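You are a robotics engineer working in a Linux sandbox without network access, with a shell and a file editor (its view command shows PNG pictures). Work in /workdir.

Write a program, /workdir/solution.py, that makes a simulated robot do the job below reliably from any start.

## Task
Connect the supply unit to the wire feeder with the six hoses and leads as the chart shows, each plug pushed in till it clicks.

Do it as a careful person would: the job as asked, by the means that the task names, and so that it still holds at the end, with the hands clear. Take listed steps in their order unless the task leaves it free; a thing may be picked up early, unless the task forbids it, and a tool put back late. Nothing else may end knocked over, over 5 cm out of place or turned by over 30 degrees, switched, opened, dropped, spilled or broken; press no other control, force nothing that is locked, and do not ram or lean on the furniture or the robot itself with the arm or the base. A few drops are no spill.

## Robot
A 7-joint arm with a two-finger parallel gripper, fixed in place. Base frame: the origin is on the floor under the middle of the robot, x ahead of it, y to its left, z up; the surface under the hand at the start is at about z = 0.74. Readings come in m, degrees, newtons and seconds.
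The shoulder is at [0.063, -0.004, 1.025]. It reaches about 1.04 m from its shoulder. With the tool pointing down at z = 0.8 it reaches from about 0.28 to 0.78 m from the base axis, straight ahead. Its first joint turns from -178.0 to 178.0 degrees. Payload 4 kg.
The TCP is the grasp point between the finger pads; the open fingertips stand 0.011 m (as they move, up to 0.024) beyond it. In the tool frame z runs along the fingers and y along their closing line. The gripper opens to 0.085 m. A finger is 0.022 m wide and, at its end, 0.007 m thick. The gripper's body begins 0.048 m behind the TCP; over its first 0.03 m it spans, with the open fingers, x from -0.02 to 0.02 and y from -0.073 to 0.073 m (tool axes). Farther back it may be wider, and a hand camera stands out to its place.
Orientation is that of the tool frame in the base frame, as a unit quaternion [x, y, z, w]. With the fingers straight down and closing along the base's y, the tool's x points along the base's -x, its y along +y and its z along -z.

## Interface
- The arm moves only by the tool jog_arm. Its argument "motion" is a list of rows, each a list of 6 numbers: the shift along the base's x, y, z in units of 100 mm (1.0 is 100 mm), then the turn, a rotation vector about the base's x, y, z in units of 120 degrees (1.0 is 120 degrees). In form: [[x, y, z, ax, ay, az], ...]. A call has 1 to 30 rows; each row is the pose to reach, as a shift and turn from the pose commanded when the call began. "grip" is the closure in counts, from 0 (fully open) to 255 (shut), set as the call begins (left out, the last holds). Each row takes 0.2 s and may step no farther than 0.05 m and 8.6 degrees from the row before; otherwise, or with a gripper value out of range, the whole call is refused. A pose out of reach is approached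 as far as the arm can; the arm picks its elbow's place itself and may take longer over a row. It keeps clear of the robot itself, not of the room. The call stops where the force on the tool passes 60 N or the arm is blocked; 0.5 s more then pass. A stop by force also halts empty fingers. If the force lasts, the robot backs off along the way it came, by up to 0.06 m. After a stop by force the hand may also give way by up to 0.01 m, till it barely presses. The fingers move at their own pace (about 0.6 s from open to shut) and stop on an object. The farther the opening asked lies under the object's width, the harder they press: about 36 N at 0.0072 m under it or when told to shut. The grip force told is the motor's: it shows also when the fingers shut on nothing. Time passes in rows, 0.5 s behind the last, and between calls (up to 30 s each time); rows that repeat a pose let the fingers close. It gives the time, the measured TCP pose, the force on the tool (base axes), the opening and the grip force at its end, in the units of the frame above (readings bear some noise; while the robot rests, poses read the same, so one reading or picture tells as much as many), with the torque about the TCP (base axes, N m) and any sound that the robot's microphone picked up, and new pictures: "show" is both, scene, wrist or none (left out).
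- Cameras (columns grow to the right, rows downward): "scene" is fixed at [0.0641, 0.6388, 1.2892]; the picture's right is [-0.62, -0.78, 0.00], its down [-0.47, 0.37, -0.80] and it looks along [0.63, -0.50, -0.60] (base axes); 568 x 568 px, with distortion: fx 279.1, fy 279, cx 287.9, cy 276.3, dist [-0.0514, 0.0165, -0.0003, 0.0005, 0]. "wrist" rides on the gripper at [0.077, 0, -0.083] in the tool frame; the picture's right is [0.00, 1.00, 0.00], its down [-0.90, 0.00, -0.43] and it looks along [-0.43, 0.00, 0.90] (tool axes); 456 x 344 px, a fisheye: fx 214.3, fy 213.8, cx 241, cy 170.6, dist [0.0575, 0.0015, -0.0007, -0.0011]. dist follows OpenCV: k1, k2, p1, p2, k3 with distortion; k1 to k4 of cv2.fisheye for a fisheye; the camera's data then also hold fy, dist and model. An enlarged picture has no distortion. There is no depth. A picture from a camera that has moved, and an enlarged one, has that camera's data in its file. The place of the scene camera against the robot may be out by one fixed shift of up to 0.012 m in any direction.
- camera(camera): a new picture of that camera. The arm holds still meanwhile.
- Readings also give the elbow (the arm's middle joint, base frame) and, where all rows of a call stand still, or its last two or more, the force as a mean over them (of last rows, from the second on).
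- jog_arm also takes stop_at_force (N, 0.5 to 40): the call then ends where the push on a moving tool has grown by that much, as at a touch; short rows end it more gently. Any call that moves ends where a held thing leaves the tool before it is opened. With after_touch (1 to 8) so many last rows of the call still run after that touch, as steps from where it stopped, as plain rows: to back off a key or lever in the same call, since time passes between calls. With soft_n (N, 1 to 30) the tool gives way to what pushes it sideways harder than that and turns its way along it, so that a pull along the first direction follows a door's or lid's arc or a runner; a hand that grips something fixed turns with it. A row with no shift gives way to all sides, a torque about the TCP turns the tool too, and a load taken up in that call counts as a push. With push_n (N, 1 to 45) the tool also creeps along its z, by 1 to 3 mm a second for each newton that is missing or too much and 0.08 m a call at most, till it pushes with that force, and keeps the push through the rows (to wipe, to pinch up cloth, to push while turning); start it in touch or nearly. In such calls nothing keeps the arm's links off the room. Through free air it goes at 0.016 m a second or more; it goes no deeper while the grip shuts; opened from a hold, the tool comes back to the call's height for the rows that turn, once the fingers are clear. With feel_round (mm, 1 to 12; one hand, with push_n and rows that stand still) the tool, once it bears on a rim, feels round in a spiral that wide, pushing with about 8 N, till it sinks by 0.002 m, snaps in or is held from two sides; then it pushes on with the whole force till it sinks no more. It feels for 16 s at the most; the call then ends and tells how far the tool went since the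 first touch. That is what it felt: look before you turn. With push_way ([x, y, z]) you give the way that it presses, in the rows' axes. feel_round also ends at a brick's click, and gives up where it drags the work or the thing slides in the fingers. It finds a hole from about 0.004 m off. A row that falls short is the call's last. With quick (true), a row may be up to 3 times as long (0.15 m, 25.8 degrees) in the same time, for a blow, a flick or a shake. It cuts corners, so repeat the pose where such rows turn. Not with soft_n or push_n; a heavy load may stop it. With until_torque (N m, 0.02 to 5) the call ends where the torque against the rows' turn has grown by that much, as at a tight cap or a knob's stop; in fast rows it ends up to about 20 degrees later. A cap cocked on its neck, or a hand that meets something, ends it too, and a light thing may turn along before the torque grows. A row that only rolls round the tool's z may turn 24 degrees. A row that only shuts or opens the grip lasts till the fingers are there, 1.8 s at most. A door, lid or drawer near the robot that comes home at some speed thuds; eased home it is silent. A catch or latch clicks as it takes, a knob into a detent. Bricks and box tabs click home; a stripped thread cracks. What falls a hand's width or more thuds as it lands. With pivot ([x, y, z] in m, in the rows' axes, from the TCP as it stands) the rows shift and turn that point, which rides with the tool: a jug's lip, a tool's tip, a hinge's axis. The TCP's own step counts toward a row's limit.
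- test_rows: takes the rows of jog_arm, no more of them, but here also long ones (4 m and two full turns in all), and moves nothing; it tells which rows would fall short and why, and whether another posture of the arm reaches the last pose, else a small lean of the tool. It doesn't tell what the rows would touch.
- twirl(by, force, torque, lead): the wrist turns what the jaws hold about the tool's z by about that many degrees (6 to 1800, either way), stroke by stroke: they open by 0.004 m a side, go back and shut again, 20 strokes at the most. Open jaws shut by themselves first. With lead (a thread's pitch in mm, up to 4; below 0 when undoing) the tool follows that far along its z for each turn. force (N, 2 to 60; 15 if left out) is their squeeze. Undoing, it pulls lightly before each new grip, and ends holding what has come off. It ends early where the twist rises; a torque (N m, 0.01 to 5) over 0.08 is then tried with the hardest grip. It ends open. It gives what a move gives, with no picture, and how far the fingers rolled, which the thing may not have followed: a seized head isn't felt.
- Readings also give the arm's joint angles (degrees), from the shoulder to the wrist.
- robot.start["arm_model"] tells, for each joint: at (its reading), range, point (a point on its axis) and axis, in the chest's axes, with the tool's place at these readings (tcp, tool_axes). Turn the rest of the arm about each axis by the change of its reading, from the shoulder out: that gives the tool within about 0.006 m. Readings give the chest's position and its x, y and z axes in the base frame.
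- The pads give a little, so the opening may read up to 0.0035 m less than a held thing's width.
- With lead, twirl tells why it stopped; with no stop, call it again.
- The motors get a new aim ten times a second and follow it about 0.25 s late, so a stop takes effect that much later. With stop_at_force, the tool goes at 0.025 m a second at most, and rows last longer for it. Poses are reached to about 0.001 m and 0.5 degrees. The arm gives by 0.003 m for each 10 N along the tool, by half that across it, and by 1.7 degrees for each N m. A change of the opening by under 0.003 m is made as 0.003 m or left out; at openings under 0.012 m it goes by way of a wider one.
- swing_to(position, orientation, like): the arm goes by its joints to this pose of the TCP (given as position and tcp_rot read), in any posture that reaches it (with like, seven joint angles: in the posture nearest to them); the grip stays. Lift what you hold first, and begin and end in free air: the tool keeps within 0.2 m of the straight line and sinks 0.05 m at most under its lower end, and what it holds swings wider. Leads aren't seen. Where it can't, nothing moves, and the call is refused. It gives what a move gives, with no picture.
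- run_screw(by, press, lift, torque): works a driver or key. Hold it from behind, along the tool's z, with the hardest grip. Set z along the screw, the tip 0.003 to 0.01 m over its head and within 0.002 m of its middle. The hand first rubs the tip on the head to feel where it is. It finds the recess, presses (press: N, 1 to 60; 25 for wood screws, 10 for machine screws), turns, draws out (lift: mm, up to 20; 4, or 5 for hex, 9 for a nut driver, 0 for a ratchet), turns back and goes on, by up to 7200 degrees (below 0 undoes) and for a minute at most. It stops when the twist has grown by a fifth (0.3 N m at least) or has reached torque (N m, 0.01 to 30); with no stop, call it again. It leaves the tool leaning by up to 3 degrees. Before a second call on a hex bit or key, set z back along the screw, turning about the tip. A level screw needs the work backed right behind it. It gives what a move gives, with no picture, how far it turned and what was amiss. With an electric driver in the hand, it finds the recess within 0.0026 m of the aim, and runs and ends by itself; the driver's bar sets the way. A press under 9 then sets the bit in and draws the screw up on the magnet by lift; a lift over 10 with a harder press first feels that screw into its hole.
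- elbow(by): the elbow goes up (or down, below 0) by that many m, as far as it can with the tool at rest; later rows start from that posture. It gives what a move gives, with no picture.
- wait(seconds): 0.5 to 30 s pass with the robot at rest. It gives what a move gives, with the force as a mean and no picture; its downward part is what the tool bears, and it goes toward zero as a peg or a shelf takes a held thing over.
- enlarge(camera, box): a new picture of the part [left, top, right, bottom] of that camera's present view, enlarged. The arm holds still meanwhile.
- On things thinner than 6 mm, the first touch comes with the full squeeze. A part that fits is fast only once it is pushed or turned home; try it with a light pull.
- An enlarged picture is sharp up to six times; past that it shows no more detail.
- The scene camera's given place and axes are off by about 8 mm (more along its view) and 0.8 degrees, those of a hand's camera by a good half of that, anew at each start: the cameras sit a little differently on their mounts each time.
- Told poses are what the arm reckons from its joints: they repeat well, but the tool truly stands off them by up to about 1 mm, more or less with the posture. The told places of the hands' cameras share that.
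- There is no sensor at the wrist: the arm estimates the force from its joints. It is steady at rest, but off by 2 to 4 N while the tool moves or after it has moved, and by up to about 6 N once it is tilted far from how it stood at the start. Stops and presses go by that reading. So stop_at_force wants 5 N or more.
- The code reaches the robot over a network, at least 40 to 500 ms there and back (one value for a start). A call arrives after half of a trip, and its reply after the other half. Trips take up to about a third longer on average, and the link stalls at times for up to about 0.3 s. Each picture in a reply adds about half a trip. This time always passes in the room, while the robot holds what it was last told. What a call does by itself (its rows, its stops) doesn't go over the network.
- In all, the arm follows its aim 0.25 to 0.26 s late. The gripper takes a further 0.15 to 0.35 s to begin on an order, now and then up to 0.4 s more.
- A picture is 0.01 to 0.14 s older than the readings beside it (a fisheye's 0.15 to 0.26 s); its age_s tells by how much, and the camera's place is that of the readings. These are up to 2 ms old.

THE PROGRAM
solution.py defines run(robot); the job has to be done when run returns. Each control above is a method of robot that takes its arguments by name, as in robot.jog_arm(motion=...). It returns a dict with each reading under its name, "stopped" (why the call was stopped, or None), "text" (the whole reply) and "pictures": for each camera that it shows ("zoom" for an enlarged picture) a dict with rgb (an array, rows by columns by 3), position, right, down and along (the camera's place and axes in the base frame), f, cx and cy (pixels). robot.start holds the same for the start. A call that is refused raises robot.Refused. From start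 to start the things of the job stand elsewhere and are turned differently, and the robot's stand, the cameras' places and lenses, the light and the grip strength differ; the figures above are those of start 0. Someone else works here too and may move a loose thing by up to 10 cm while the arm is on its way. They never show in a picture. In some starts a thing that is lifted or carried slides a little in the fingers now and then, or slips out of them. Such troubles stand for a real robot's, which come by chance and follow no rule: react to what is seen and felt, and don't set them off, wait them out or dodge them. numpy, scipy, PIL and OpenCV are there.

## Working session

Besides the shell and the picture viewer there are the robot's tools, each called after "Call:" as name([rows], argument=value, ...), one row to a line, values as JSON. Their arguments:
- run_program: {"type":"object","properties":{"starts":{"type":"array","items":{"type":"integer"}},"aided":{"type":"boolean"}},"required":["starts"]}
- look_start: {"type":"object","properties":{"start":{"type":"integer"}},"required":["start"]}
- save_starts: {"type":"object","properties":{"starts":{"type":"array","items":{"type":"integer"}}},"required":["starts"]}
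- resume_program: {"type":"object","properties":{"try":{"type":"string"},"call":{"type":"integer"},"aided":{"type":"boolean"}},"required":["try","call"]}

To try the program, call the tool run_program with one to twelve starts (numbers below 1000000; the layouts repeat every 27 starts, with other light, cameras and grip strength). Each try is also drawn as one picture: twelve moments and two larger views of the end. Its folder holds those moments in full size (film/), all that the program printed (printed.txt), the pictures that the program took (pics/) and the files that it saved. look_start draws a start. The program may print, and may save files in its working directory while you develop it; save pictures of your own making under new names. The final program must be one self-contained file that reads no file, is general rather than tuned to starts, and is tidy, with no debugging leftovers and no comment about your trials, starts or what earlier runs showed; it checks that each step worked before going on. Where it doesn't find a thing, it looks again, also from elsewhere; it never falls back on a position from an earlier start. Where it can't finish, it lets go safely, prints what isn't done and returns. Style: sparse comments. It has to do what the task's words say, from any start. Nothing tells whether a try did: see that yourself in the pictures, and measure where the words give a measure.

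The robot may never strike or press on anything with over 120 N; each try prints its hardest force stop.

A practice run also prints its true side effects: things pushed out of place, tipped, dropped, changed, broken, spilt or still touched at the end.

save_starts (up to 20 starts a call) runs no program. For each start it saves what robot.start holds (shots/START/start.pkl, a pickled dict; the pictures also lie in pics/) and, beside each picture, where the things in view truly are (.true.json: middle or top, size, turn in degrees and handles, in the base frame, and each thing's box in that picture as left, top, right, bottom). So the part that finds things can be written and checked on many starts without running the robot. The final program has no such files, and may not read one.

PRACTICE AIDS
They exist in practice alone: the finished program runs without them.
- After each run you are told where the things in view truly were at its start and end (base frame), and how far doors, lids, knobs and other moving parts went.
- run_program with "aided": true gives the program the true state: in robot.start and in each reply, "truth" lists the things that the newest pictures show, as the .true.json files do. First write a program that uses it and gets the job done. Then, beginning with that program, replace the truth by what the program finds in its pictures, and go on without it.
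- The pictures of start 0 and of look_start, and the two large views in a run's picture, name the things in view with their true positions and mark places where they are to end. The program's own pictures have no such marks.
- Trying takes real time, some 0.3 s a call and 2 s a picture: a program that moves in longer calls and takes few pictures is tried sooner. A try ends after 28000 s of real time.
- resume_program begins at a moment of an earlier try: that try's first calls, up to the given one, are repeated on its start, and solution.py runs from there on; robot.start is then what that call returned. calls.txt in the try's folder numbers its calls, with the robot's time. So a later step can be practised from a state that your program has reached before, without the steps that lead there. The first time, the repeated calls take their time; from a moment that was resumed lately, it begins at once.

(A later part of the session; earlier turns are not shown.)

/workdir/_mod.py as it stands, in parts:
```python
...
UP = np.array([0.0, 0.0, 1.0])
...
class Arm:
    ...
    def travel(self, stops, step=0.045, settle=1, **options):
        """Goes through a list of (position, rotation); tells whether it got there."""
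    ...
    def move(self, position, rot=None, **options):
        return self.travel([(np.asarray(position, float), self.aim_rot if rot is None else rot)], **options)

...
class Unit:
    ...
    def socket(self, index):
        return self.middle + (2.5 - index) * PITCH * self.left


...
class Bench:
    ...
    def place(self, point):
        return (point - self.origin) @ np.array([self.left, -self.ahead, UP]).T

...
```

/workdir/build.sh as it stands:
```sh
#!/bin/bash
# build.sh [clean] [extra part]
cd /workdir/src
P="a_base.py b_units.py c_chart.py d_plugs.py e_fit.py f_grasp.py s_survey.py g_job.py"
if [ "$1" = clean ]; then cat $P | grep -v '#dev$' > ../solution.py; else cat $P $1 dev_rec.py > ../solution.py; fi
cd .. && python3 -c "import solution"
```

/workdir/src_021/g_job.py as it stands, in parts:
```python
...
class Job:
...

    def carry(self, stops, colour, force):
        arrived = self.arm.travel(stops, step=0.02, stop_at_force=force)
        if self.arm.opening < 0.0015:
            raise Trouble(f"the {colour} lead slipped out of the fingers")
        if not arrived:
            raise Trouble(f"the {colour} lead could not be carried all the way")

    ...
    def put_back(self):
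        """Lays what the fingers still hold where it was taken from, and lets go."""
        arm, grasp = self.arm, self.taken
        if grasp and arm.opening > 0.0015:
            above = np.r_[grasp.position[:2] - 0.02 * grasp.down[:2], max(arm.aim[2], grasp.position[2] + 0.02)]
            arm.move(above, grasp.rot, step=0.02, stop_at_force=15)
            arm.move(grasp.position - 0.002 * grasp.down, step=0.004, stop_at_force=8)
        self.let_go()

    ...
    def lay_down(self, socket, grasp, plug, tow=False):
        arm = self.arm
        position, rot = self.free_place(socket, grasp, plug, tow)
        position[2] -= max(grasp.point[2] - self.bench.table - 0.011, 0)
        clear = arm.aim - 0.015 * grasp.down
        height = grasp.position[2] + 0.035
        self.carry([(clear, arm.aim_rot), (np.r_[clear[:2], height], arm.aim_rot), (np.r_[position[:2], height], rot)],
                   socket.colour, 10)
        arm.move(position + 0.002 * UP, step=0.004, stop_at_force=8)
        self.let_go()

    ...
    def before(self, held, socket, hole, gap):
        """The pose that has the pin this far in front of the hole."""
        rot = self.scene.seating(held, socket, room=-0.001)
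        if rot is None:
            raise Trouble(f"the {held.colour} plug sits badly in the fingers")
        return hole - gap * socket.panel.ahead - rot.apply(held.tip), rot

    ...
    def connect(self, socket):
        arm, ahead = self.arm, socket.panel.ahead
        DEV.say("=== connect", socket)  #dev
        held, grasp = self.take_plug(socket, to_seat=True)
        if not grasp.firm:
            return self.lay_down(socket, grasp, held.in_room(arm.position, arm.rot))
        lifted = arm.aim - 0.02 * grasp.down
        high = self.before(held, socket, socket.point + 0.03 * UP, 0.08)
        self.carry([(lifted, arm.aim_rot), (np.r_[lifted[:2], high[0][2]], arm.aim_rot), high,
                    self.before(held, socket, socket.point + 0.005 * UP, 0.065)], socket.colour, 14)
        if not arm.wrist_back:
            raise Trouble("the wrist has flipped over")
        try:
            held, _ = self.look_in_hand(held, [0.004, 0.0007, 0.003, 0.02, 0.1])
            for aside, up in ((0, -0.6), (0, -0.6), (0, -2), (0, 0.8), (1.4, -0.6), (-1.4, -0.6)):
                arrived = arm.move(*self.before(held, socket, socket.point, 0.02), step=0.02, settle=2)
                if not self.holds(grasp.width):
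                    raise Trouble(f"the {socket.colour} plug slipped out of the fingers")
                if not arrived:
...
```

```bash
cd /workdir && python3 - <<'E'
p='src/g_job.py'; s=open(p).read()
def rep(a,b):
    global s
    assert s.count(a)==1,(a,s.count(a)); s=s.replace(a,b)
rep('''    def carry(self, stops, colour, force):
        arrived = self.arm.travel(stops, step=0.02, stop_at_force=force)
''','''    def straight_out(self, position, out=0.09):
        return position - max(out - self.bench.place(position)[1], 0) * self.bench.ahead

    def carry(self, height, stops, colour, force):
        """Lifts what was just grasped, draws it clear of the units' corners and takes it through the stops."""
        clear = self.arm.aim - 0.02 * self.taken.down
        raised = np.r_[clear[:2], height]
        lift = [(position, self.arm.aim_rot) for position in (clear, raised, self.straight_out(raised))]
        arrived = self.arm.travel(lift + stops, step=0.02, stop_at_force=force)
''')
rep('''            arm.move(above, grasp.rot, step=0.02, stop_at_force=15)
''','''            before = self.straight_out(above, min(self.bench.place(arm.aim)[1], 0.09))
            arm.travel([(before, grasp.rot), (above, grasp.rot)], step=0.02, stop_at_force=15)
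''')
rep('''        clear = arm.aim - 0.015 * grasp.down
        height = grasp.position[2] + 0.035
        self.carry([(clear, arm.aim_rot), (np.r_[clear[:2], height], arm.aim_rot), (np.r_[position[:2], height], rot)],
                   socket.colour, 10)
''','''        height = grasp.position[2] + 0.035
        self.carry(height, [(np.r_[position[:2], height], rot)], socket.colour, 10)
''')
rep('''        lifted = arm.aim - 0.02 * grasp.down
        high = self.before(held, socket, socket.point + 0.03 * UP, 0.08)
        self.carry([(lifted, arm.aim_rot), (np.r_[lifted[:2], high[0][2]], arm.aim_rot), high,
                    self.before(held, socket, socket.point + 0.005 * UP, 0.065)], socket.colour, 14)
''','''        stops = [self.before(held, socket, socket.point + up * UP, gap) for up, gap in ((0.03, 0.08), (0.005, 0.065))]
        self.carry(stops[0][0][2], stops, socket.colour, 14)
''')
open(p,'w').write(s)
E
./build.sh; sed -n '/def carry/,/def free_place/p' src/g_job.py
```

```text
    def carry(self, height, stops, colour, force):
        """Lifts what was just grasped, draws it clear of the units' corners and takes it through the stops."""
        clear = self.arm.aim - 0.02 * self.taken.down
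        raised = np.r_[clear[:2], height]
        lift = [(position, self.arm.aim_rot) for position in (clear, raised, self.straight_out(raised))]
        arrived = self.arm.travel(lift + stops, step=0.02, stop_at_force=force)
        if self.arm.opening < 0.0015:
            raise Trouble(f"the {colour} lead slipped out of the fingers")
        if not arrived:
            raise Trouble(f"the {colour} lead could not be carried all the way")

    def let_go(self):
        arm = self.arm
        if np.linalg.norm(arm.position - arm.aim) > 0.0015:
            arm.move(arm.position, settle=0)
        if arm.reply["grip_force"] > 5:
            arm.grip(arm.opening + 0.009)
        self.taken = None
        arm.shift(-0.06 * arm.rot.apply(UP), step=0.02, settle=0)

    def put_back(self):
        """Lays what the fingers still hold where it was taken from, and lets go."""
        arm, grasp = self.arm, self.taken
        if grasp and arm.opening > 0.0015:
            above = np.r_[grasp.position[:2] - 0.02 * grasp.down[:2], max(arm.aim[2], grasp.position[2] + 0.02)]
            before = self.straight_out(above, min(self.bench.place(arm.aim)[1], 0.09))
            arm.travel([(before, grasp.rot), (above, grasp.rot)], step=0.02, stop_at_force=15)
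            arm.move(grasp.position - 0.002 * grasp.down, step=0.004, stop_at_force=8)
        self.let_go()

    # moving a plug to a free place

    def free_place(self, socket, grasp, plug, tow):
```

Call:
run_program(starts=[103,58,36,33,35,37,39,41,44,54,56,69])

```text
start 103: the program ran to its end; ended at 829 s after 447 calls; force stops 0; side effects: none; picture: runs/022_start103/film.png
truly, at the start (base frame, m): black current lead middle [0.458, 0.279, 0.745]; black plug middle [0.456, 0.578, 0.751], turned 4.0 degrees; black plug middle [0.46, -0.02, 0.751], turned 4.0 degrees; blue coolant hose middle [0.282, 0.191, 0.744]; blue plug middle [0.258, 0.489, 0.749], turned 7.0 degrees; blue plug middle [0.305, -0.106, 0.749], turned 7.0 degrees; red coolant hose middle [0.572, 0.173, 0.744]; red plug middle [0.552, 0.47, 0.749], turned 6.0 degrees; red plug middle [0.591, -0.125, 0.749], turned 6.0 degrees; green gas hose middle [0.408, 0.258, 0.744]; green plug middle [0.408, 0.556, 0.749], turned 2.0 degrees; green plug middle [0.409, -0.04, 0.749], turned 2.0 degrees; grey control lead middle [0.49, 0.19, 0.744]; grey plug middle [0.511, 0.486, 0.749], turned -3.0 degrees; grey plug middle [0.469, -0.106, 0.749], turned -3.0 degrees; yellow sensing lead middle [0.368, 0.22, 0.744]
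truly, at the end (base frame, m): black current lead middle [0.455, 0.343, 0.761]; black plug middle [0.579, 0.535, 0.785], turned 90.0 degrees; black plug middle [0.579, 0.15, 0.784], turned 168.0 degrees; blue coolant hose middle [0.453, 0.296, 0.775]; blue plug middle [0.578, 0.489, 0.785], turned -94.0 degrees; blue plug middle [0.578, 0.103, 0.785], turned -93.0 degrees; red coolant hose middle [0.43, 0.323, 0.764]; red plug middle [0.578, 0.443, 0.785], turned 90.0 degrees; red plug middle [0.578, 0.195, 0.785], turned 90.0 degrees; green gas hose middle [0.455, 0.204, 0.763]; green plug middle [0.578, 0.397, 0.785], turned 42.0 degrees; green plug middle [0.578, 0.011, 0.785], turned -96.0 degrees; grey control lead middle [0.456, 0.161, 0.76]; grey plug middle [0.576, 0.351, 0.786], turned 126.0 degrees; grey plug middle [0.576, -0.035, 0.785], turned -87.0 degrees; yellow sensing lead middle [0.429, 0.182, 0.761]
Trying again: the yellow plug sits badly in the fingers.
All twelve plugs are home.

start 58: the program ran to its end; ended at 806 s after 459 calls; force stops 0; side effects: none; picture: runs/022_start58/film.png
truly, at the start (base frame, m): black current lead middle [0.508, 0.178, 0.746]; black plug middle [0.504, 0.477, 0.751], turned 0.0 degrees; black plug middle [0.512, -0.121, 0.751], turned 11.0 degrees; blue coolant hose middle [0.346, 0.158, 0.744]; blue plug middle [0.343, 0.456, 0.749], turned 3.0 degrees; blue plug middle [0.349, -0.14, 0.749], turned 3.0 degrees; red coolant hose middle [0.608, 0.07, 0.744]; red plug middle [0.593, 0.367, 0.749], turned 5.0 degrees; red plug middle [0.621, -0.228, 0.749], turned 5.0 degrees; green gas hose middle [0.421, 0.039, 0.744]; green plug middle [0.45, 0.336, 0.749], turned -4.0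 degrees; green plug middle [0.391, -0.257, 0.749], turned -3.0 degrees; grey control lead middle [0.561, 0.219, 0.744]; grey plug middle [0.571, 0.516, 0.749], turned -1.0 degrees; grey plug middle [0.552, -0.077, 0.749], turned -1.0 degrees; yellow sensing lead middle [0.499, 0.03, 0.744]
truly, at the end (base frame, m): black current lead middle [0.504, 0.239, 0.769]; black plug middle [0.629, 0.435, 0.785], turned -91.0 degrees; black plug middle [0.629, 0.05, 0.785], turned -90.0 degrees; blue coolant hose middle [0.504, 0.197, 0.773]; blue plug middle [0.628, 0.389, 0.785], turned -90.0 degrees; blue plug middle [0.628, 0.003, 0.785], turned -155.0 degrees; red coolant hose middle [0.49, 0.22, 0.759]; red plug middle [0.628, 0.343, 0.784], turned 47.0 degrees; red plug middle [0.628, 0.095, 0.785], turned 92.0 degrees; green gas hose middle [0.503, 0.106, 0.771]; green plug middle [0.628, 0.297, 0.785], turned -66.0 degrees; green plug middle [0.628, -0.088, 0.785], turned -97.0 degrees; grey control lead middle [0.513, 0.071, 0.761]; grey plug middle [0.626, 0.252, 0.786], turned 156.0 degrees; grey plug middle [0.626, -0.135, 0.785], turned -89.0 degrees; yellow sensing lead middle [0.479, 0.083, 0.76]
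All twelve plugs are home.

start 36: the program ran to its end; ended at 824 s after 426 calls; force stops 0; side effects: none; picture: runs/022_start36/film.png
truly, at the start (base frame, m): black current lead middle [0.37, 0.211, 0.746]; black plug middle [0.441, 0.497, 0.751], turned -27.0 degrees; black plug middle [0.367, -0.085, 0.751], turned -173.0 degrees; blue coolant hose middle [0.272, 0.185, 0.744]; blue plug middle [0.255, 0.482, 0.749], turned 7.0 degrees; blue plug middle [0.288, -0.113, 0.749], turned 9.0 degrees; red coolant hose middle [0.579, 0.203, 0.744]; red plug middle [0.57, 0.501, 0.749], turned 4.0 degrees; red plug middle [0.587, -0.095, 0.749], turned 4.0 degrees; green gas hose middle [0.406, 0.312, 0.744]; green plug middle [0.416, 0.609, 0.749], turned -11.0 degrees; green plug middle [0.407, 0.014, 0.749], turned 0.0 degrees; grey control lead middle [0.49, 0.3, 0.744]; grey plug middle [0.499, 0.597, 0.749], turned 0.0 degrees; grey plug middle [0.481, 0.004, 0.749], turned 0.0 degrees; yellow sensing lead middle [0.314, 0.305, 0.744]
truly, at the end (base frame, m): black current lead middle [0.456, 0.393, 0.76]; black plug middle [0.579, 0.585, 0.785], turned -88.0 degrees; black plug middle [0.579, 0.199, 0.785], turned -92.0 degrees; blue coolant hose middle [0.454, 0.347, 0.771]; blue plug middle [0.578, 0.539, 0.785], turned -92.0 degrees; blue plug middle [0.578, 0.153, 0.785], turned -92.0 degrees; red coolant hose middle [0.432, 0.369, 0.76]; red plug middle [0.578, 0.493, 0.785], turned 89.0 degrees; red plug middle [0.578, 0.245, 0.785], turned 92.0 degrees; green gas hose middle [0.456, 0.259, 0.763]; green plug middle [0.578, 0.447, 0.785], turned 49.0 degrees; green plug middle [0.578, 0.062, 0.785], turned -93.0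 degrees; grey control lead middle [0.46, 0.213, 0.76]; grey plug middle [0.576, 0.401, 0.785], turned -137.0 degrees; grey plug middle [0.576, 0.015, 0.785], turned -86.0 degrees; yellow sensing lead middle [0.429, 0.234, 0.761]
All twelve plugs are home.

start 33: the program ran to its end; ended at 1455 s after 870 calls; force stops 0; side effects: none; picture: runs/022_start33/film.png
truly, at the start (base frame, m): black current lead middle [0.518, 0.109, 0.747]; black plug middle [0.507, 0.406, 0.751], turned -2.0 degrees; black plug middle [0.516, -0.188, 0.751], turned -5.0 degrees; blue coolant hose middle [0.368, -0.025, 0.744]; blue plug middle [0.366, 0.273, 0.749], turned 2.0 degrees; blue plug middle [0.366, -0.323, 0.749], turned -1.0 degrees; red coolant hose middle [0.593, 0.088, 0.744]; red plug middle [0.589, 0.386, 0.749], turned 175.0 degrees; red plug middle [0.597, -0.21, 0.749], turned 5.0 degrees; green gas hose middle [0.541, 0.192, 0.745]; green plug middle [0.579, 0.484, 0.749], turned 4.0 degrees; green plug middle [0.475, -0.097, 0.749], turned -5.0 degrees; grey control lead middle [0.512, 0.008, 0.744]; grey plug middle [0.517, 0.301, 0.749], turned 172.0 degrees; grey plug middle [0.497, -0.286, 0.749], turned 6.0 degrees; yellow sensing lead middle [0.343, 0.061, 0.744]
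truly, at the end (base frame, m): black current lead middle [0.505, 0.194, 0.761]; black plug middle [0.629, 0.385, 0.785], turned -88.0 degrees; black plug middle [0.629, 0.0, 0.785], turned -104.0 degrees; blue coolant hose middle [0.504, 0.146, 0.769]; blue plug middle [0.628, 0.339, 0.785], turned -90.0 degrees; blue plug middle [0.628, -0.046, 0.785], turned -170.0 degrees; red coolant hose middle [0.481, 0.171, 0.76]; red plug middle [0.628, 0.293, 0.785], turned 77.0 degrees; red plug middle [0.628, 0.045, 0.785], turned 91.0 degrees; green gas hose middle [0.507, 0.058, 0.76]; green plug middle [0.628, 0.247, 0.785], turned -75.0 degrees; green plug middle [0.627, -0.138, 0.785], turned -92.0 degrees; grey control lead middle [0.437, -0.003, 0.752]; grey plug middle [0.624, 0.199, 0.784], turned -7.0 degrees; grey plug middle [0.342, -0.273, 0.749], turned 175.0 degrees; yellow sensing lead middle [0.479, 0.037, 0.763]
Trying again: the grey plug is not where it was seen.
Trying again: the fingers caught more than the grey lead.
Trying again: there is no room for the fingers beside the grey lead.
Trying again: there is no room for the fingers beside the grey lead.
Trying again: there is no room for the fingers beside the grey lead.
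Trying again: the fingers caught more than the grey lead.
Trying again: there is no room for the fingers beside the grey lead.
Trying again: there is no room for the fingers beside the grey lead.
Trying again: the grey lead can't be reached.
Trying again: there is no room for the fingers beside the grey lead.
Trying again: there is no room for the fingers beside the grey lead.
Trying again: there is no room for the fingers beside the grey lead.
Trying again: there is no room for the fingers beside the grey lead.
Trying again: the grey plug is not where it was seen.
Trying again: the fingers caught more than the grey lead.
Trying again: the grey plug is not where it was seen.
Trying again: the grey lead can't be reached.
Trying again: the grey lead could not be carried all the way.
Trying again: the grey lead could not be carried all the way.
Trying again: the grey lead can't be reached.
Trying again: the grey lead could not be carried all the way.
Not done: the grey plug in socket 6 of the wire feeder.

start 35: the program ran to its end; ended at 854 s after 429 calls; force stops 0; side effects: none; picture: runs/022_start35/film.png
truly, at the start (base frame, m): black current lead middle [0.536, 0.018, 0.747]; black plug middle [0.491, 0.312, 0.751], turned 2.0 degrees; black plug middle [0.579, -0.276, 0.751], turned 1.0 degrees; blue coolant hose middle [0.328, 0.043, 0.744]; blue plug middle [0.299, 0.339, 0.749], turned 8.0 degrees; blue plug middle [0.357, -0.254, 0.749], turned 8.0 degrees; red coolant hose middle [0.591, 0.156, 0.744]; red plug middle [0.597, 0.454, 0.749], turned 1.0 degrees; red plug middle [0.584, -0.142, 0.749], turned 1.0 degrees; green gas hose middle [0.393, 0.003, 0.744]; green plug middle [0.394, 0.301, 0.749], turned 2.0 degrees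; green plug middle [0.394, -0.295, 0.749], turned 3.0 degrees; grey control lead middle [0.536, 0.134, 0.744]; grey plug middle [0.542, 0.43, 0.749], turned -1.0 degrees; grey plug middle [0.526, -0.161, 0.749], turned 7.0 degrees; yellow sensing lead middle [0.449, 0.197, 0.744]
truly, at the end (base frame, m): black current lead middle [0.505, 0.189, 0.763]; black plug middle [0.628, 0.385, 0.785], turned 83.0 degrees; black plug middle [0.629, -0.001, 0.785], turned 93.0 degrees; blue coolant hose middle [0.504, 0.146, 0.771]; blue plug middle [0.628, 0.339, 0.785], turned -94.0 degrees; blue plug middle [0.628, -0.046, 0.785], turned 119.0 degrees; red coolant hose middle [0.507, 0.164, 0.758]; red plug middle [0.628, 0.294, 0.785], turned 89.0 degrees; red plug middle [0.628, 0.045, 0.784], turned 92.0 degrees; green gas hose middle [0.504, 0.056, 0.768]; green plug middle [0.628, 0.247, 0.785], turned -59.0 degrees; green plug middle [0.628, -0.138, 0.785], turned -91.0 degrees; grey control lead middle [0.52, 0.034, 0.761]; grey plug middle [0.626, 0.201, 0.785], turned 167.0 degrees; grey plug middle [0.626, -0.185, 0.785], turned -90.0 degrees; yellow sensing lead middle [0.479, 0.031, 0.759]
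Trying again: the blue lead slipped out of the fingers.
All twelve plugs are home.

start 37: the program ran to its end; ended at 705 s after 412 calls; force stops 0; side effects: none; picture: runs/022_start37/film.png
truly, at the start (base frame, m): black current lead middle [0.456, 0.262, 0.745]; black plug middle [0.456, 0.561, 0.751], turned 3.0 degrees; black plug middle [0.455, -0.037, 0.751], turned 3.0 degrees; blue coolant hose middle [0.299, 0.297, 0.744]; blue plug middle [0.32, 0.594, 0.749], turned -2.0 degrees; blue plug middle [0.277, 0.0, 0.749], turned -2.0 degrees; red coolant hose middle [0.54, 0.333, 0.744]; red plug middle [0.539, 0.631, 0.749], turned 2.0 degrees; red plug middle [0.54, 0.035, 0.749], turned 2.0 degrees; green gas hose middle [0.426, 0.355, 0.744]; green plug middle [0.425, 0.653, 0.749], turned 2.0 degrees; green plug middle [0.427, 0.057, 0.749], turned 2.0 degrees; grey control lead middle [0.503, 0.279, 0.744]; grey plug middle [0.503, 0.575, 0.749], turned 1.0 degrees; grey plug middle [0.504, -0.018, 0.749], turned 1.0 degrees; yellow sensing lead middle [0.38, 0.195, 0.744]
truly, at the end (base frame, m): black current lead middle [0.455, 0.389, 0.764]; black plug middle [0.579, 0.585, 0.785], turned 88.0 degrees; black plug middle [0.579, 0.2, 0.785], turned -140.0 degrees; blue coolant hose middle [0.453, 0.348, 0.772]; blue plug middle [0.578, 0.539, 0.785], turned -92.0 degrees; blue plug middle [0.578, 0.153, 0.785], turned -91.0 degrees; red coolant hose middle [0.434, 0.371, 0.757]; red plug middle [0.578, 0.493, 0.785], turned -80.0 degrees; red plug middle [0.578, 0.245, 0.785], turned 93.0 degrees; green gas hose middle [0.455, 0.257, 0.766]; green plug middle [0.578, 0.447, 0.785], turned -2.0 degrees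; green plug middle [0.578, 0.062, 0.785], turned -94.0 degrees; grey control lead middle [0.458, 0.214, 0.763]; grey plug middle [0.576, 0.401, 0.786], turned -147.0 degrees; grey plug middle [0.576, 0.015, 0.785], turned -87.0 degrees; yellow sensing lead middle [0.428, 0.231, 0.763]
All twelve plugs are home.

start 39: the program ran to its end; ended at 861 s after 487 calls; force stops 0; side effects: none; picture: runs/022_start39/film.png
truly, at the start (base frame, m): black current lead middle [0.463, 0.21, 0.745]; black plug middle [0.447, 0.509, 0.751], turned 6.0 degrees; black plug middle [0.479, -0.088, 0.751], turned 7.0 degrees; blue coolant hose middle [0.3, 0.182, 0.744]; blue plug middle [0.282, 0.48, 0.749], turned 7.0 degrees; blue plug middle [0.318, -0.115, 0.749], turned 6.0 degrees; red coolant hose middle [0.514, 0.343, 0.748]; red plug middle [0.557, 0.625, 0.749], turned 1.0 degrees; red plug middle [0.337, 0.131, 0.749], turned 117.0 degrees; green gas hose middle [0.417, 0.369, 0.744]; green plug middle [0.419, 0.667, 0.749], turned 2.0 degrees; green plug middle [0.415, 0.071, 0.749], turned 2.0 degrees; grey control lead middle [0.528, 0.201, 0.744]; grey plug middle [0.516, 0.497, 0.749], turned 4.0 degrees; grey plug middle [0.542, -0.096, 0.749], turned 5.0 degrees; yellow sensing lead middle [0.383, 0.282, 0.744]
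truly, at the end (base frame, m): black current lead middle [0.455, 0.392, 0.765]; black plug middle [0.579, 0.585, 0.785], turned 89.0 degrees; black plug middle [0.579, 0.2, 0.785], turned 141.0 degrees; blue coolant hose middle [0.454, 0.348, 0.772]; blue plug middle [0.578, 0.539, 0.785], turned 98.0 degrees; blue plug middle [0.578, 0.153, 0.785], turned 93.0 degrees; red coolant hose middle [0.433, 0.361, 0.757]; red plug middle [0.578, 0.493, 0.785], turned 89.0 degrees; red plug middle [0.578, 0.245, 0.785], turned 91.0 degrees; green gas hose middle [0.455, 0.255, 0.766]; green plug middle [0.578, 0.447, 0.785], turned -37.0 degrees; green plug middle [0.578, 0.062, 0.785], turned -95.0 degrees; grey control lead middle [0.455, 0.211, 0.763]; grey plug middle [0.576, 0.401, 0.785], turned -134.0 degrees; grey plug middle [0.576, 0.015, 0.785], turned -88.0 degrees; yellow sensing lead middle [0.428, 0.232, 0.763]
Trying again: the hand did not get over the place to grasp.
Trying again: the hand did not get over the place to grasp.
All twelve plugs are home.

start 41: the program ran to its end; ended at 843 s after 428 calls; force stops 0; side effects: none; picture: runs/022_start41/film.png
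truly, at the start (base frame, m): black current lead middle [0.501, 0.111, 0.745]; black plug middle [0.502, 0.41, 0.751], turned 3.0 degrees; black plug middle [0.5, -0.188, 0.751], turned 4.0 degrees; blue coolant hose middle [0.3, 0.031, 0.744]; blue plug middle [0.305, 0.329, 0.749], turned 1.0 degrees; blue plug middle [0.294, -0.267, 0.749], turned 1.0 degrees; red coolant hose middle [0.607, 0.112, 0.744]; red plug middle [0.601, 0.41, 0.749], turned 3.0 degrees; red plug middle [0.612, -0.186, 0.749], turned 3.0 degrees; green gas hose middle [0.462, 0.081, 0.745]; green plug middle [0.457, 0.378, 0.749], turned -86.0 degrees; green plug middle [0.455, -0.217, 0.749], turned 0.0 degrees; grey control lead middle [0.561, 0.088, 0.744]; grey plug middle [0.549, 0.384, 0.749], turned 4.0 degrees; grey plug middle [0.574, -0.208, 0.749], turned 4.0 degrees; yellow sensing lead middle [0.457, 0.195, 0.744]
truly, at the end (base frame, m): black current lead middle [0.504, 0.191, 0.765]; black plug middle [0.629, 0.385, 0.785], turned -88.0 degrees; black plug middle [0.628, 0.0, 0.785], turned 108.0 degrees; blue coolant hose middle [0.504, 0.145, 0.773]; blue plug middle [0.628, 0.339, 0.785], turned -90.0 degrees; blue plug middle [0.627, -0.047, 0.785], turned 113.0 degrees; red coolant hose middle [0.485, 0.18, 0.757]; red plug middle [0.628, 0.293, 0.785], turned -7.0 degrees; red plug middle [0.628, 0.045, 0.785], turned 91.0 degrees; green gas hose middle [0.504, 0.057, 0.769]; green plug middle [0.628, 0.247, 0.785], turned 97.0 degrees; green plug middle [0.628, -0.139, 0.785], turned 89.0 degrees; grey control lead middle [0.507, 0.021, 0.764]; grey plug middle [0.626, 0.201, 0.785], turned -119.0 degrees; grey plug middle [0.626, -0.185, 0.785], turned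 -86.0 degrees; yellow sensing lead middle [0.48, 0.038, 0.763]
All twelve plugs are home.

start 44: the program ran to its end; ended at 672 s after 380 calls; force stops 0; side effects: none; picture: runs/022_start44/film.png
truly, at the start (base frame, m): black current lead middle [0.448, 0.037, 0.745]; black plug middle [0.448, 0.336, 0.751], turned 3.0 degrees; black plug middle [0.449, -0.262, 0.751], turned 4.0 degrees; blue coolant hose middle [0.314, 0.098, 0.744]; blue plug middle [0.311, 0.396, 0.749], turned 3.0 degrees; blue plug middle [0.316, -0.2, 0.749], turned 3.0 degrees; red coolant hose middle [0.549, 0.18, 0.744]; red plug middle [0.55, 0.478, 0.749], turned 2.0 degrees; red plug middle [0.546, -0.118, 0.749], turned 2.0 degrees; green gas hose middle [0.419, 0.14, 0.744]; green plug middle [0.421, 0.438, 0.749], turned 2.0 degrees; green plug middle [0.416, -0.158, 0.749], turned 2.0 degrees; grey control lead middle [0.479, 0.165, 0.744]; grey plug middle [0.464, 0.461, 0.749], turned 4.0 degrees; grey plug middle [0.494, -0.131, 0.749], turned 4.0 degrees; yellow sensing lead middle [0.353, 0.21, 0.744]
truly, at the end (base frame, m): black current lead middle [0.454, 0.239, 0.763]; black plug middle [0.579, 0.435, 0.785], turned -87.0 degrees; black plug middle [0.579, 0.049, 0.785], turned 133.0 degrees; blue coolant hose middle [0.453, 0.196, 0.774]; blue plug middle [0.578, 0.389, 0.785], turned -111.0 degrees; blue plug middle [0.578, 0.003, 0.785], turned -92.0 degrees; red coolant hose middle [0.447, 0.244, 0.761]; red plug middle [0.577, 0.344, 0.785], turned 71.0 degrees; red plug middle [0.578, 0.095, 0.784], turned 94.0 degrees; green gas hose middle [0.454, 0.107, 0.766]; green plug middle [0.578, 0.297, 0.785], turned -86.0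 degrees; green plug middle [0.578, -0.088, 0.785], turned -91.0 degrees; grey control lead middle [0.456, 0.065, 0.761]; grey plug middle [0.576, 0.251, 0.785], turned -116.0 degrees; grey plug middle [0.576, -0.135, 0.785], turned -84.0 degrees; yellow sensing lead middle [0.429, 0.085, 0.763]
All twelve plugs are home.

start 54: the program ran to its end; ended at 825 s after 459 calls; force stops 0; side effects: none; picture: runs/022_start54/film.png
truly, at the start (base frame, m): black current lead middle [0.505, 0.15, 0.745]; black plug middle [0.505, 0.449, 0.751], turned 3.0 degrees; black plug middle [0.505, -0.149, 0.751], turned 3.0 degrees; blue coolant hose middle [0.407, 0.274, 0.745]; blue plug middle [0.424, 0.571, 0.749], turned 176.0 degrees; blue plug middle [0.442, -0.018, 0.749], turned 14.0 degrees; red coolant hose middle [0.604, 0.076, 0.744]; red plug middle [0.618, 0.373, 0.749], turned 0.0 degrees; red plug middle [0.59, -0.222, 0.749], turned 0.0 degrees; green gas hose middle [0.393, 0.047, 0.746]; green plug middle [0.389, 0.344, 0.749], turned -109.0 degrees; green plug middle [0.378, -0.25, 0.749], turned -1.0 degrees; grey control lead middle [0.563, 0.176, 0.744]; grey plug middle [0.577, 0.473, 0.749], turned -1.0 degrees; grey plug middle [0.55, -0.12, 0.749], turned -1.0 degrees; yellow sensing lead middle [0.48, 0.049, 0.744]
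truly, at the end (base frame, m): black current lead middle [0.506, 0.242, 0.76]; black plug middle [0.629, 0.435, 0.785], turned -79.0 degrees; black plug middle [0.629, 0.049, 0.785], turned -148.0 degrees; blue coolant hose middle [0.503, 0.196, 0.772]; blue plug middle [0.628, 0.389, 0.785], turned -90.0 degrees; blue plug middle [0.628, 0.003, 0.785], turned -98.0 degrees; red coolant hose middle [0.481, 0.221, 0.76]; red plug middle [0.628, 0.343, 0.785], turned -84.0 degrees; red plug middle [0.628, 0.095, 0.785], turned 92.0 degrees; green gas hose middle [0.503, 0.104, 0.768]; green plug middle [0.628, 0.297, 0.785], turned -88.0 degrees; green plug middle [0.628, -0.089, 0.785], turned -90.0 degrees; grey control lead middle [0.508, 0.065, 0.76]; grey plug middle [0.626, 0.251, 0.785], turned 95.0 degrees; grey plug middle [0.626, -0.135, 0.786], turned -86.0 degrees; yellow sensing lead middle [0.481, 0.078, 0.76]
Trying again: the yellow plug sits badly in the fingers.
Trying again: the yellow plug sits badly in the fingers.
All twelve plugs are home.

start 56: the program ran to its end; ended at 789 s after 432 calls; force stops 0; side effects: none; picture: runs/022_start56/film.png
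truly, at the start (base frame, m): black current lead middle [0.219, -0.4, 0.745]; black plug middle [0.518, -0.413, 0.751], turned -86.0 degrees; black plug middle [-0.079, -0.384, 0.751], turned -87.0 degrees; blue coolant hose middle [0.405, -0.292, 0.745]; blue plug middle [0.698, -0.343, 0.749], turned -98.0 degrees; blue plug middle [0.117, -0.219, 0.749], turned -107.0 degrees; red coolant hose middle [0.343, -0.504, 0.744]; red plug middle [0.641, -0.492, 0.749], turned -86.0 degrees; red plug middle [0.045, -0.515, 0.749], turned -86.0 degrees; green gas hose middle [0.31, -0.374, 0.744]; green plug middle [0.608, -0.373, 0.749], turned -86.0 degrees; green plug middle [0.012, -0.367, 0.749], turned -91.0 degrees; grey control lead middle [0.333, -0.463, 0.744]; grey plug middle [0.629, -0.457, 0.749], turned -88.0 degrees; grey plug middle [0.036, -0.469, 0.749], turned -87.0 degrees; yellow sensing lead middle [0.197, -0.287, 0.744]
truly, at the end (base frame, m): black current lead middle [0.39, -0.405, 0.764]; black plug middle [0.585, -0.529, 0.785], turned -39.0 degrees; black plug middle [0.199, -0.529, 0.785], turned 32.0 degrees; blue coolant hose middle [0.344, -0.404, 0.768]; blue plug middle [0.539, -0.528, 0.785], turned -180.0 degrees; blue plug middle [0.153, -0.528, 0.785], turned 177.0 degrees; red coolant hose middle [0.384, -0.389, 0.757]; red plug middle [0.493, -0.528, 0.785], turned -98.0 degrees; red plug middle [0.245, -0.528, 0.785], turned 1.0 degrees; green gas hose middle [0.255, -0.405, 0.764]; green plug middle [0.447, -0.528, 0.785], turned -179.0 degrees; green plug middle [0.061, -0.528, 0.785], turned 21.0 degrees; grey control lead middle [0.219, -0.412, 0.762]; grey plug middle [0.401, -0.526, 0.785], turned 135.0 degrees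; grey plug middle [0.015, -0.526, 0.786], turned -177.0 degrees; yellow sensing lead middle [0.232, -0.379, 0.762]
All twelve plugs are home.

start 69: the program ran to its end; ended at 764 s after 429 calls; force stops 0; side effects: none; picture: runs/022_start69/film.png
truly, at the start (base frame, m): black current lead middle [0.452, -0.292, 0.745]; black plug middle [0.66, -0.078, 0.751], turned -41.0 degrees; black plug middle [0.243, -0.507, 0.751], turned -40.0 degrees; blue coolant hose middle [0.382, -0.096, 0.744]; blue plug middle [0.59, 0.118, 0.749], turned -42.0 degrees; blue plug middle [0.173, -0.308, 0.749], turned -42.0 degrees; red coolant hose middle [0.544, -0.313, 0.744]; red plug middle [0.752, -0.099, 0.749], turned -42.0 degrees; red plug middle [0.336, -0.526, 0.749], turned -42.0 degrees; green gas hose middle [0.517, -0.155, 0.745]; green plug middle [0.722, 0.062, 0.749], turned -46.0 degrees; green plug middle [0.309, -0.368, 0.749], turned -42.0 degrees; grey control lead middle [0.54, -0.24, 0.744]; grey plug middle [0.739, -0.021, 0.749], turned -41.0 degrees; grey plug middle [0.34, -0.46, 0.749], turned -41.0 degrees; yellow sensing lead middle [0.533, -0.11, 0.744]
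truly, at the end (base frame, m): black current lead middle [0.562, -0.152, 0.765]; black plug middle [0.787, -0.102, 0.785], turned -134.0 degrees; black plug middle [0.515, -0.374, 0.785], turned 66.0 degrees; blue coolant hose middle [0.53, -0.183, 0.771]; blue plug middle [0.754, -0.134, 0.785], turned -135.0 degrees; blue plug middle [0.482, -0.407, 0.785], turned -158.0 degrees; red coolant hose middle [0.539, -0.147, 0.757]; red plug middle [0.722, -0.166, 0.785], turned -133.0 degrees; red plug middle [0.546, -0.341, 0.785], turned 149.0 degrees; green gas hose middle [0.467, -0.246, 0.765]; green plug middle [0.689, -0.199, 0.785], turned -134.0 degrees; green plug middle [0.416, -0.472, 0.785], turned -136.0 degrees; grey control lead middle [0.442, -0.274, 0.763]; grey plug middle [0.656, -0.23, 0.785], turned 66.0 degrees; grey plug middle [0.383, -0.503, 0.786], turned -130.0 degrees; yellow sensing lead middle [0.437, -0.241, 0.761]
Trying again: the yellow lead slipped out of the fingers.
All twelve plugs are home.
```

```bash
cd /workdir && ls && wc -l src/* && grep -v "push\|hand\|hover\|hole" runs/022_start33/log.txt | cut -c1-220 | head -150
```

```text
_mod.py
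ba0.py
bend.py
build.sh
cam.py
clear.py
dev.py
dry.py
evalplan.py
joints.py
jstat.py
lib0.py
mkresume.py
mont.py
pics
plans.py
pushstat.py
runs
shots
solution.py
src
src_013
src_014
src_019
src_021
start0
tuck.py
v
wedged.py
x0.npy
  306 src/a_base.py
  170 src/b_units.py
   75 src/c_chart.py
  193 src/d_plugs.py
   65 src/dev_rec.py
   93 src/e_fit.py
  148 src/f_grasp.py
  576 src/g_job.py
   72 src/s_survey.py
   26 src/t_collect.py
   22 src/t_resume.py
 1746 total
17 calibrated [-0.0004 0.0027 -0.0029 -0.0018 -0.0016 -0.0008] 0.1074 26 [Unit(middle=array([0.64476029, 0.27120828, 0.78352728]), heading=np.float64(0.014556400092444917)), Unit(middle=array([ 0.64490459, -0.06894047,  
23 chart {'yellow': (5, 3), 'red': (2, 0), 'black': (0, 1), 'green': (3, 4), 'blue': (1, 2), 'grey': (4, 5)} 0.4673
33 --- free the red plug in socket 3 of the supply unit [0.287 0.058 0.009]
33 ways [(3.4, 'red', 0, 'body'), (7.4, 'red', 0, 'cable'), (4.1, 'green', 0, 'body'), (7.6, 'green', 0, 'cable'), (7.6, 'red', 1, 'body'), (11.7, 'red', 1, 'cable')]
35 top red 1.012 [0.287 0.0562 0.0092] 90.06 0.4285
37 near red 1.072 [0.287 0.0562 0.0082] 90.03 -0.04379
37 grasp [90.1 -0.0438 -12] 3.65 False width 0.018 -0.000163 [0.283 0.061 0.0315]
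39 down [-0 0.0001 0.0001] [-0.1 -1.5 0.5]
40 shut 0.0175 [1.5 -1.5 1.7]
40 free place [0.268 0.204 0.0088] 21.66 0.7576 tail 0.004061
49 === connect the yellow plug in socket 6 of the supply unit
51 top yellow 0.9514 [0.26 0.307 0.0087] 91.35 0.5881
53 near yellow 0.9572 [0.26 0.307 0.0081] 91.37 0.3368
53 grasp [91.4 5.3 0] 0.01398 True width 0.018 0.0055 [0.254 0.307 0.0262]
55 down [0.0001 0.0006 -0.0004] [0 -0.4 0.1]
56 shut 0.0175 [0.2 -0.3 0.4]
70   ! jog_arm None ['heard: snap']
84 === connect the red plug in socket 1 of the wire feeder
86 top red 0.9787 [-0.302 0.0458 0.0087] -86.81 0.5985
88 near red 1.026 [-0.301 0.0457 0.0087] -86.89 -0.1575
88 grasp [-86.9 -0.157 17] 2.3 True width 0.018 0.002504 [-0.293 0.0522 0.0284]
90 down [-0.0002 0.0004 -0.0001] [1 -1.7 -0.2]
91 shut 0.0175 [1 -1.7 -0.1]
105   ! jog_arm None ['heard: snap']
119 === connect the black plug in socket 2 of the wire feeder
121 top black 1.018 [-0.288 0.129 0.0107] -97.38 0.745
123 near black 1.029 [-0.288 0.129 0.01] -97.38 0.6204
123 grasp [-97.4 5.6 0] 2.063 True width 0.022 0.0028 [-0.282 0.128 0.0306]
125 down [-0.0006 -0.0008 0.0002] [0.9 -1.8 0.8]
126 shut 0.0216 [0.8 -1.7 1]
140   ! jog_arm None ['heard: snap']
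148 === connect the grey plug in socket 5 of the supply unit
150 top grey 0.6502 [0.203 0.128 0.0087] 97.27 -0.2728
152 near grey 0.7389 [0.203 0.128 0.0086] 97.28 0.5508
152 grasp [97.3 5.6 0] 0.04165 True width 0.018 0.0055 [0.197 0.127 0.0262]
154 down [-0 -0.0003 0] [0.6 -0.5 0.7]
155 shut 0.0181 [0.5 -0.5 0.9]
167   ! jog_arm None ['heard: snap']
181 === connect the green plug in socket 4 of the supply unit
183 top green 0.9833 [0.388 0.0677 0.0087] 88.63 1.783
185 near green 1.013 [0.388 0.0676 0.0056] 88.49 1.656
185 grasp [88.5 6.7 0] 0.01294 True width 0.018 0.0055 [0.382 0.0677 0.0261]
187 down [0.0006 -0.0001 -0.0003] [0.7 -1.1 1]
188 shut 0.0175 [0.6 -1.3 1.2]
202   ! jog_arm None ['heard: snap']
216 === connect the blue plug in socket 3 of the wire feeder
218 top blue 0.9368 [-0.424 0.279 0.0087] -93.71 1.918
220 near blue 0.9625 [-0.424 0.279 0.0075] -93.72 0.6272
220 grasp [-93.7 5.6 0] 0.06472 True width 0.018 0.0055 [-0.418 0.278 0.0262]
222 down [0.0001 -0.0001 0.0001] [-0.2 -1.4 -0.2]
223 shut 0.0175 [-0.3 -1.6 -0.8]
237   ! jog_arm None ['heard: snap']
245 === connect the yellow plug in socket 4 of the wire feeder
247 top yellow 0.93 [-0.343 0.316 0.0087] -86.66 0.7781
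249 near yellow 0.954 [-0.343 0.316 0.0081] -86.64 0.03589
249 grasp [-86.6 5 0] 0.03803 True width 0.018 0.0055 [-0.337 0.316 0.0263]
251 down [0.0002 0.0007 0.0008] [-0.4 -1 0]
252 shut 0.0181 [-0.4 -0.6 0.6]
266   ! jog_arm None ['heard: snap']
280 === connect the red plug in socket 3 of the supply unit
282 top red 1.023 [0.408 0.212 0.0087] 83.32 0.5571
284 near red 0.999 [0.408 0.212 0.0094] 83.34 0.2099
284 grasp [83.4 5.2 0] 0.01836 True width 0.018 0.0055 [0.403 0.213 0.0269]
286 down [-0.0001 -0.0001 -0.0001] [0.9 -2.3 0.3]
287 shut 0.0181 [0.9 -2.4 0.3]
301   ! jog_arm None ['heard: snap']
309 === connect the blue plug in socket 2 of the supply unit
311 top blue 1 [0.283 0.277 0.0087] 78.72 0.9314
313 near blue 0.9847 [0.283 0.277 0.0095] 78.71 0.1971
313 grasp [78.7 5.2 0] 0.03752 True width 0.018 0.0055 [0.277 0.278 0.027]
315 down [-0.0002 -0.0003 0.0006] [0.1 -1.4 0.1]
316 shut 0.0181 [-0.1 -1.4 0.5]
330   ! jog_arm None ['heard: snap']
344 === connect the green plug in socket 5 of the wire feeder
346 top green 0.9627 [-0.308 0.159 0.0087] -103 1.578
348 near green 0.9682 [-0.307 0.158 0.0084] -103 0.4773
348 grasp [-103 5.5 0] 0.05671 True width 0.018 0.0055 [-0.302 0.157 0.0262]
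350 down [0.0001 -0.0001 0] [0.6 -1.2 0.1]
351 shut 0.0175 [0.6 -1.3 0.1]
365   ! jog_arm None ['heard: snap']
379 === connect the black plug in socket 1 of the supply unit
381 top black 1.045 [0.374 0.137 0.0107] 73.17 1.193
383 near black 0.8962 [0.374 0.137 0.0113] 73.22 0.02271
383 grasp [73.2 5 0] 0.06095 True width 0.022 0.0055 [0.369 0.139 0.0286]
385 down [0 -0.0002 0.0003] [0.1 -2.2 1.2]
386 shut 0.0219 [-0.1 -2.1 1.6]
401   ! jog_arm None ['heard: snap']
415 === connect the grey plug in socket 6 of the wire feeder
417 TROUBLE the grey plug is not where it was seen
420 seat grey 0.1214 [-0.286 -0.0062 0.0442] -0.2185 -1.202
420 inspect the grey plug in socket 6 of the wire feeder score 0.1214 out -23.12
430 --- free the grey plug in socket 6 of the wire feeder False
430 ways [(5.1, 'grey', 1, 'cable')]
433 grasp [95 -0 0] 2.355 False width 0.0075 0.0034 [-0.388 0.154 0.0237]
435 down [0.0005 0 -0.0008] [-0.3 -1.2 1.1]
436 shut 0.0175 [-0.4 -0.7 1.3]
439 shut again 0.0175 0.0016
442 shut again 0.0175 0
442 TROUBLE the fingers caught more than the grey lead
449 --- free the grey plug in socket 6 of the wire feeder [-0.39 0.154 0.009]
449 ways [(4.9, 'grey', 1, 'cable')]
451 TROUBLE there is no room for the fingers beside the grey lead
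462 --- free the grey plug in socket 6 of the wire feeder False
462 ways [(9.5, 'grey', 1, 'cable')]
464 TROUBLE there is no room for the fingers beside the grey lead
475 --- free the grey plug in socket 6 of the wire feeder False
475 ways [(8.1, 'grey', 1, 'cable')]
477 TROUBLE there is no room for the fingers beside the grey lead
488 --- free the grey plug in socket 6 of the wire feeder [-0.389 0.154 0.009]
488 ways [(7.9, 'grey', 1, 'cable')]
491 grasp [-84 -0 0] 0.3812 False width 0.0075 0.0055 [-0.351 0.157 0.025]
493 down [0.0002 -0.0002 0.0003] [-0.1 -1.5 1.3]
494 shut 0.0084 [-0.3 -1.4 1.8]
497 shut again 0.0084 0.0037
500 shut again 0.0084 0.0019
503 shut again 0.0084 0.0001
503 TROUBLE the fingers caught more than the grey lead
516 --- free the grey plug in socket 6 of the wire feeder False
516 ways [(12.4, 'grey', 1, 'cable')]
518 TROUBLE there is no room for the fingers beside the grey lead
529 --- free the grey plug in socket 6 of the wire feeder False
529 ways [(11.5, 'grey', 1, 'cable')]
531 TROUBLE there is no room for the fingers beside the grey lead
542 --- free the grey plug in socket 6 of the wire feeder False
542 ways []
542 TROUBLE the grey lead can't be reached
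553 --- free the grey plug in socket 6 of the wire feeder False
553 ways [(13.1, 'grey', 1, 'cable')]
555 TROUBLE there is no room for the fingers beside the grey lead
566 --- free the grey plug in socket 6 of the wire feeder False
566 ways [(15.0, 'grey', 1, 'cable')]
568 TROUBLE there is no room for the fingers beside the grey lead
573 --- free the grey plug in socket 6 of the wire feeder [-0.391 0.154 0.009]
573 ways [(14.6, 'grey', 1, 'cable')]
575 TROUBLE there is no room for the fingers beside the grey lead
587 --- free the grey plug in socket 6 of the wire feeder False
587 ways [(16.1, 'grey', 1, 'cable')]
589 TROUBLE there is no room for the fingers beside the grey lead
592 seat green 1.016 [-0.238 0.0165 0.0417] -1.015 2.514
592 inspect the green plug in socket 5 of the wire feeder score 1.016 out -0.4889
592 seat yellow 0.9649 [-0.192 0.0157 0.0421] -0.3414 1.828
592 inspect the yellow plug in socket 4 of the wire feeder score 0.9649 out -1.289
592 seat blue 0.996 [-0.145 0.0165 0.0431] -1.357 0.9334
592 inspect the blue plug in socket 3 of the wire feeder score 0.996 out -0.4961
594 seat black 0.9908 [-0.1 0.0162 0.0422] -0.5875 -0.3009
594 inspect the black plug in socket 2 of the wire feeder score 0.9908 out -0.8752
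594 seat red 1.076 [-0.0538 0.0164 0.0427] -0.2966 1.981
594 inspect the red plug in socket 1 of the wire feeder score 1.076 out -0.7133
596 seat yellow 0.9719 [0.0551 0.0158 0.0419] -0.2295 1.915
596 inspect the yellow plug in socket 6 of the supply unit score 0.9719 out -1.187
```

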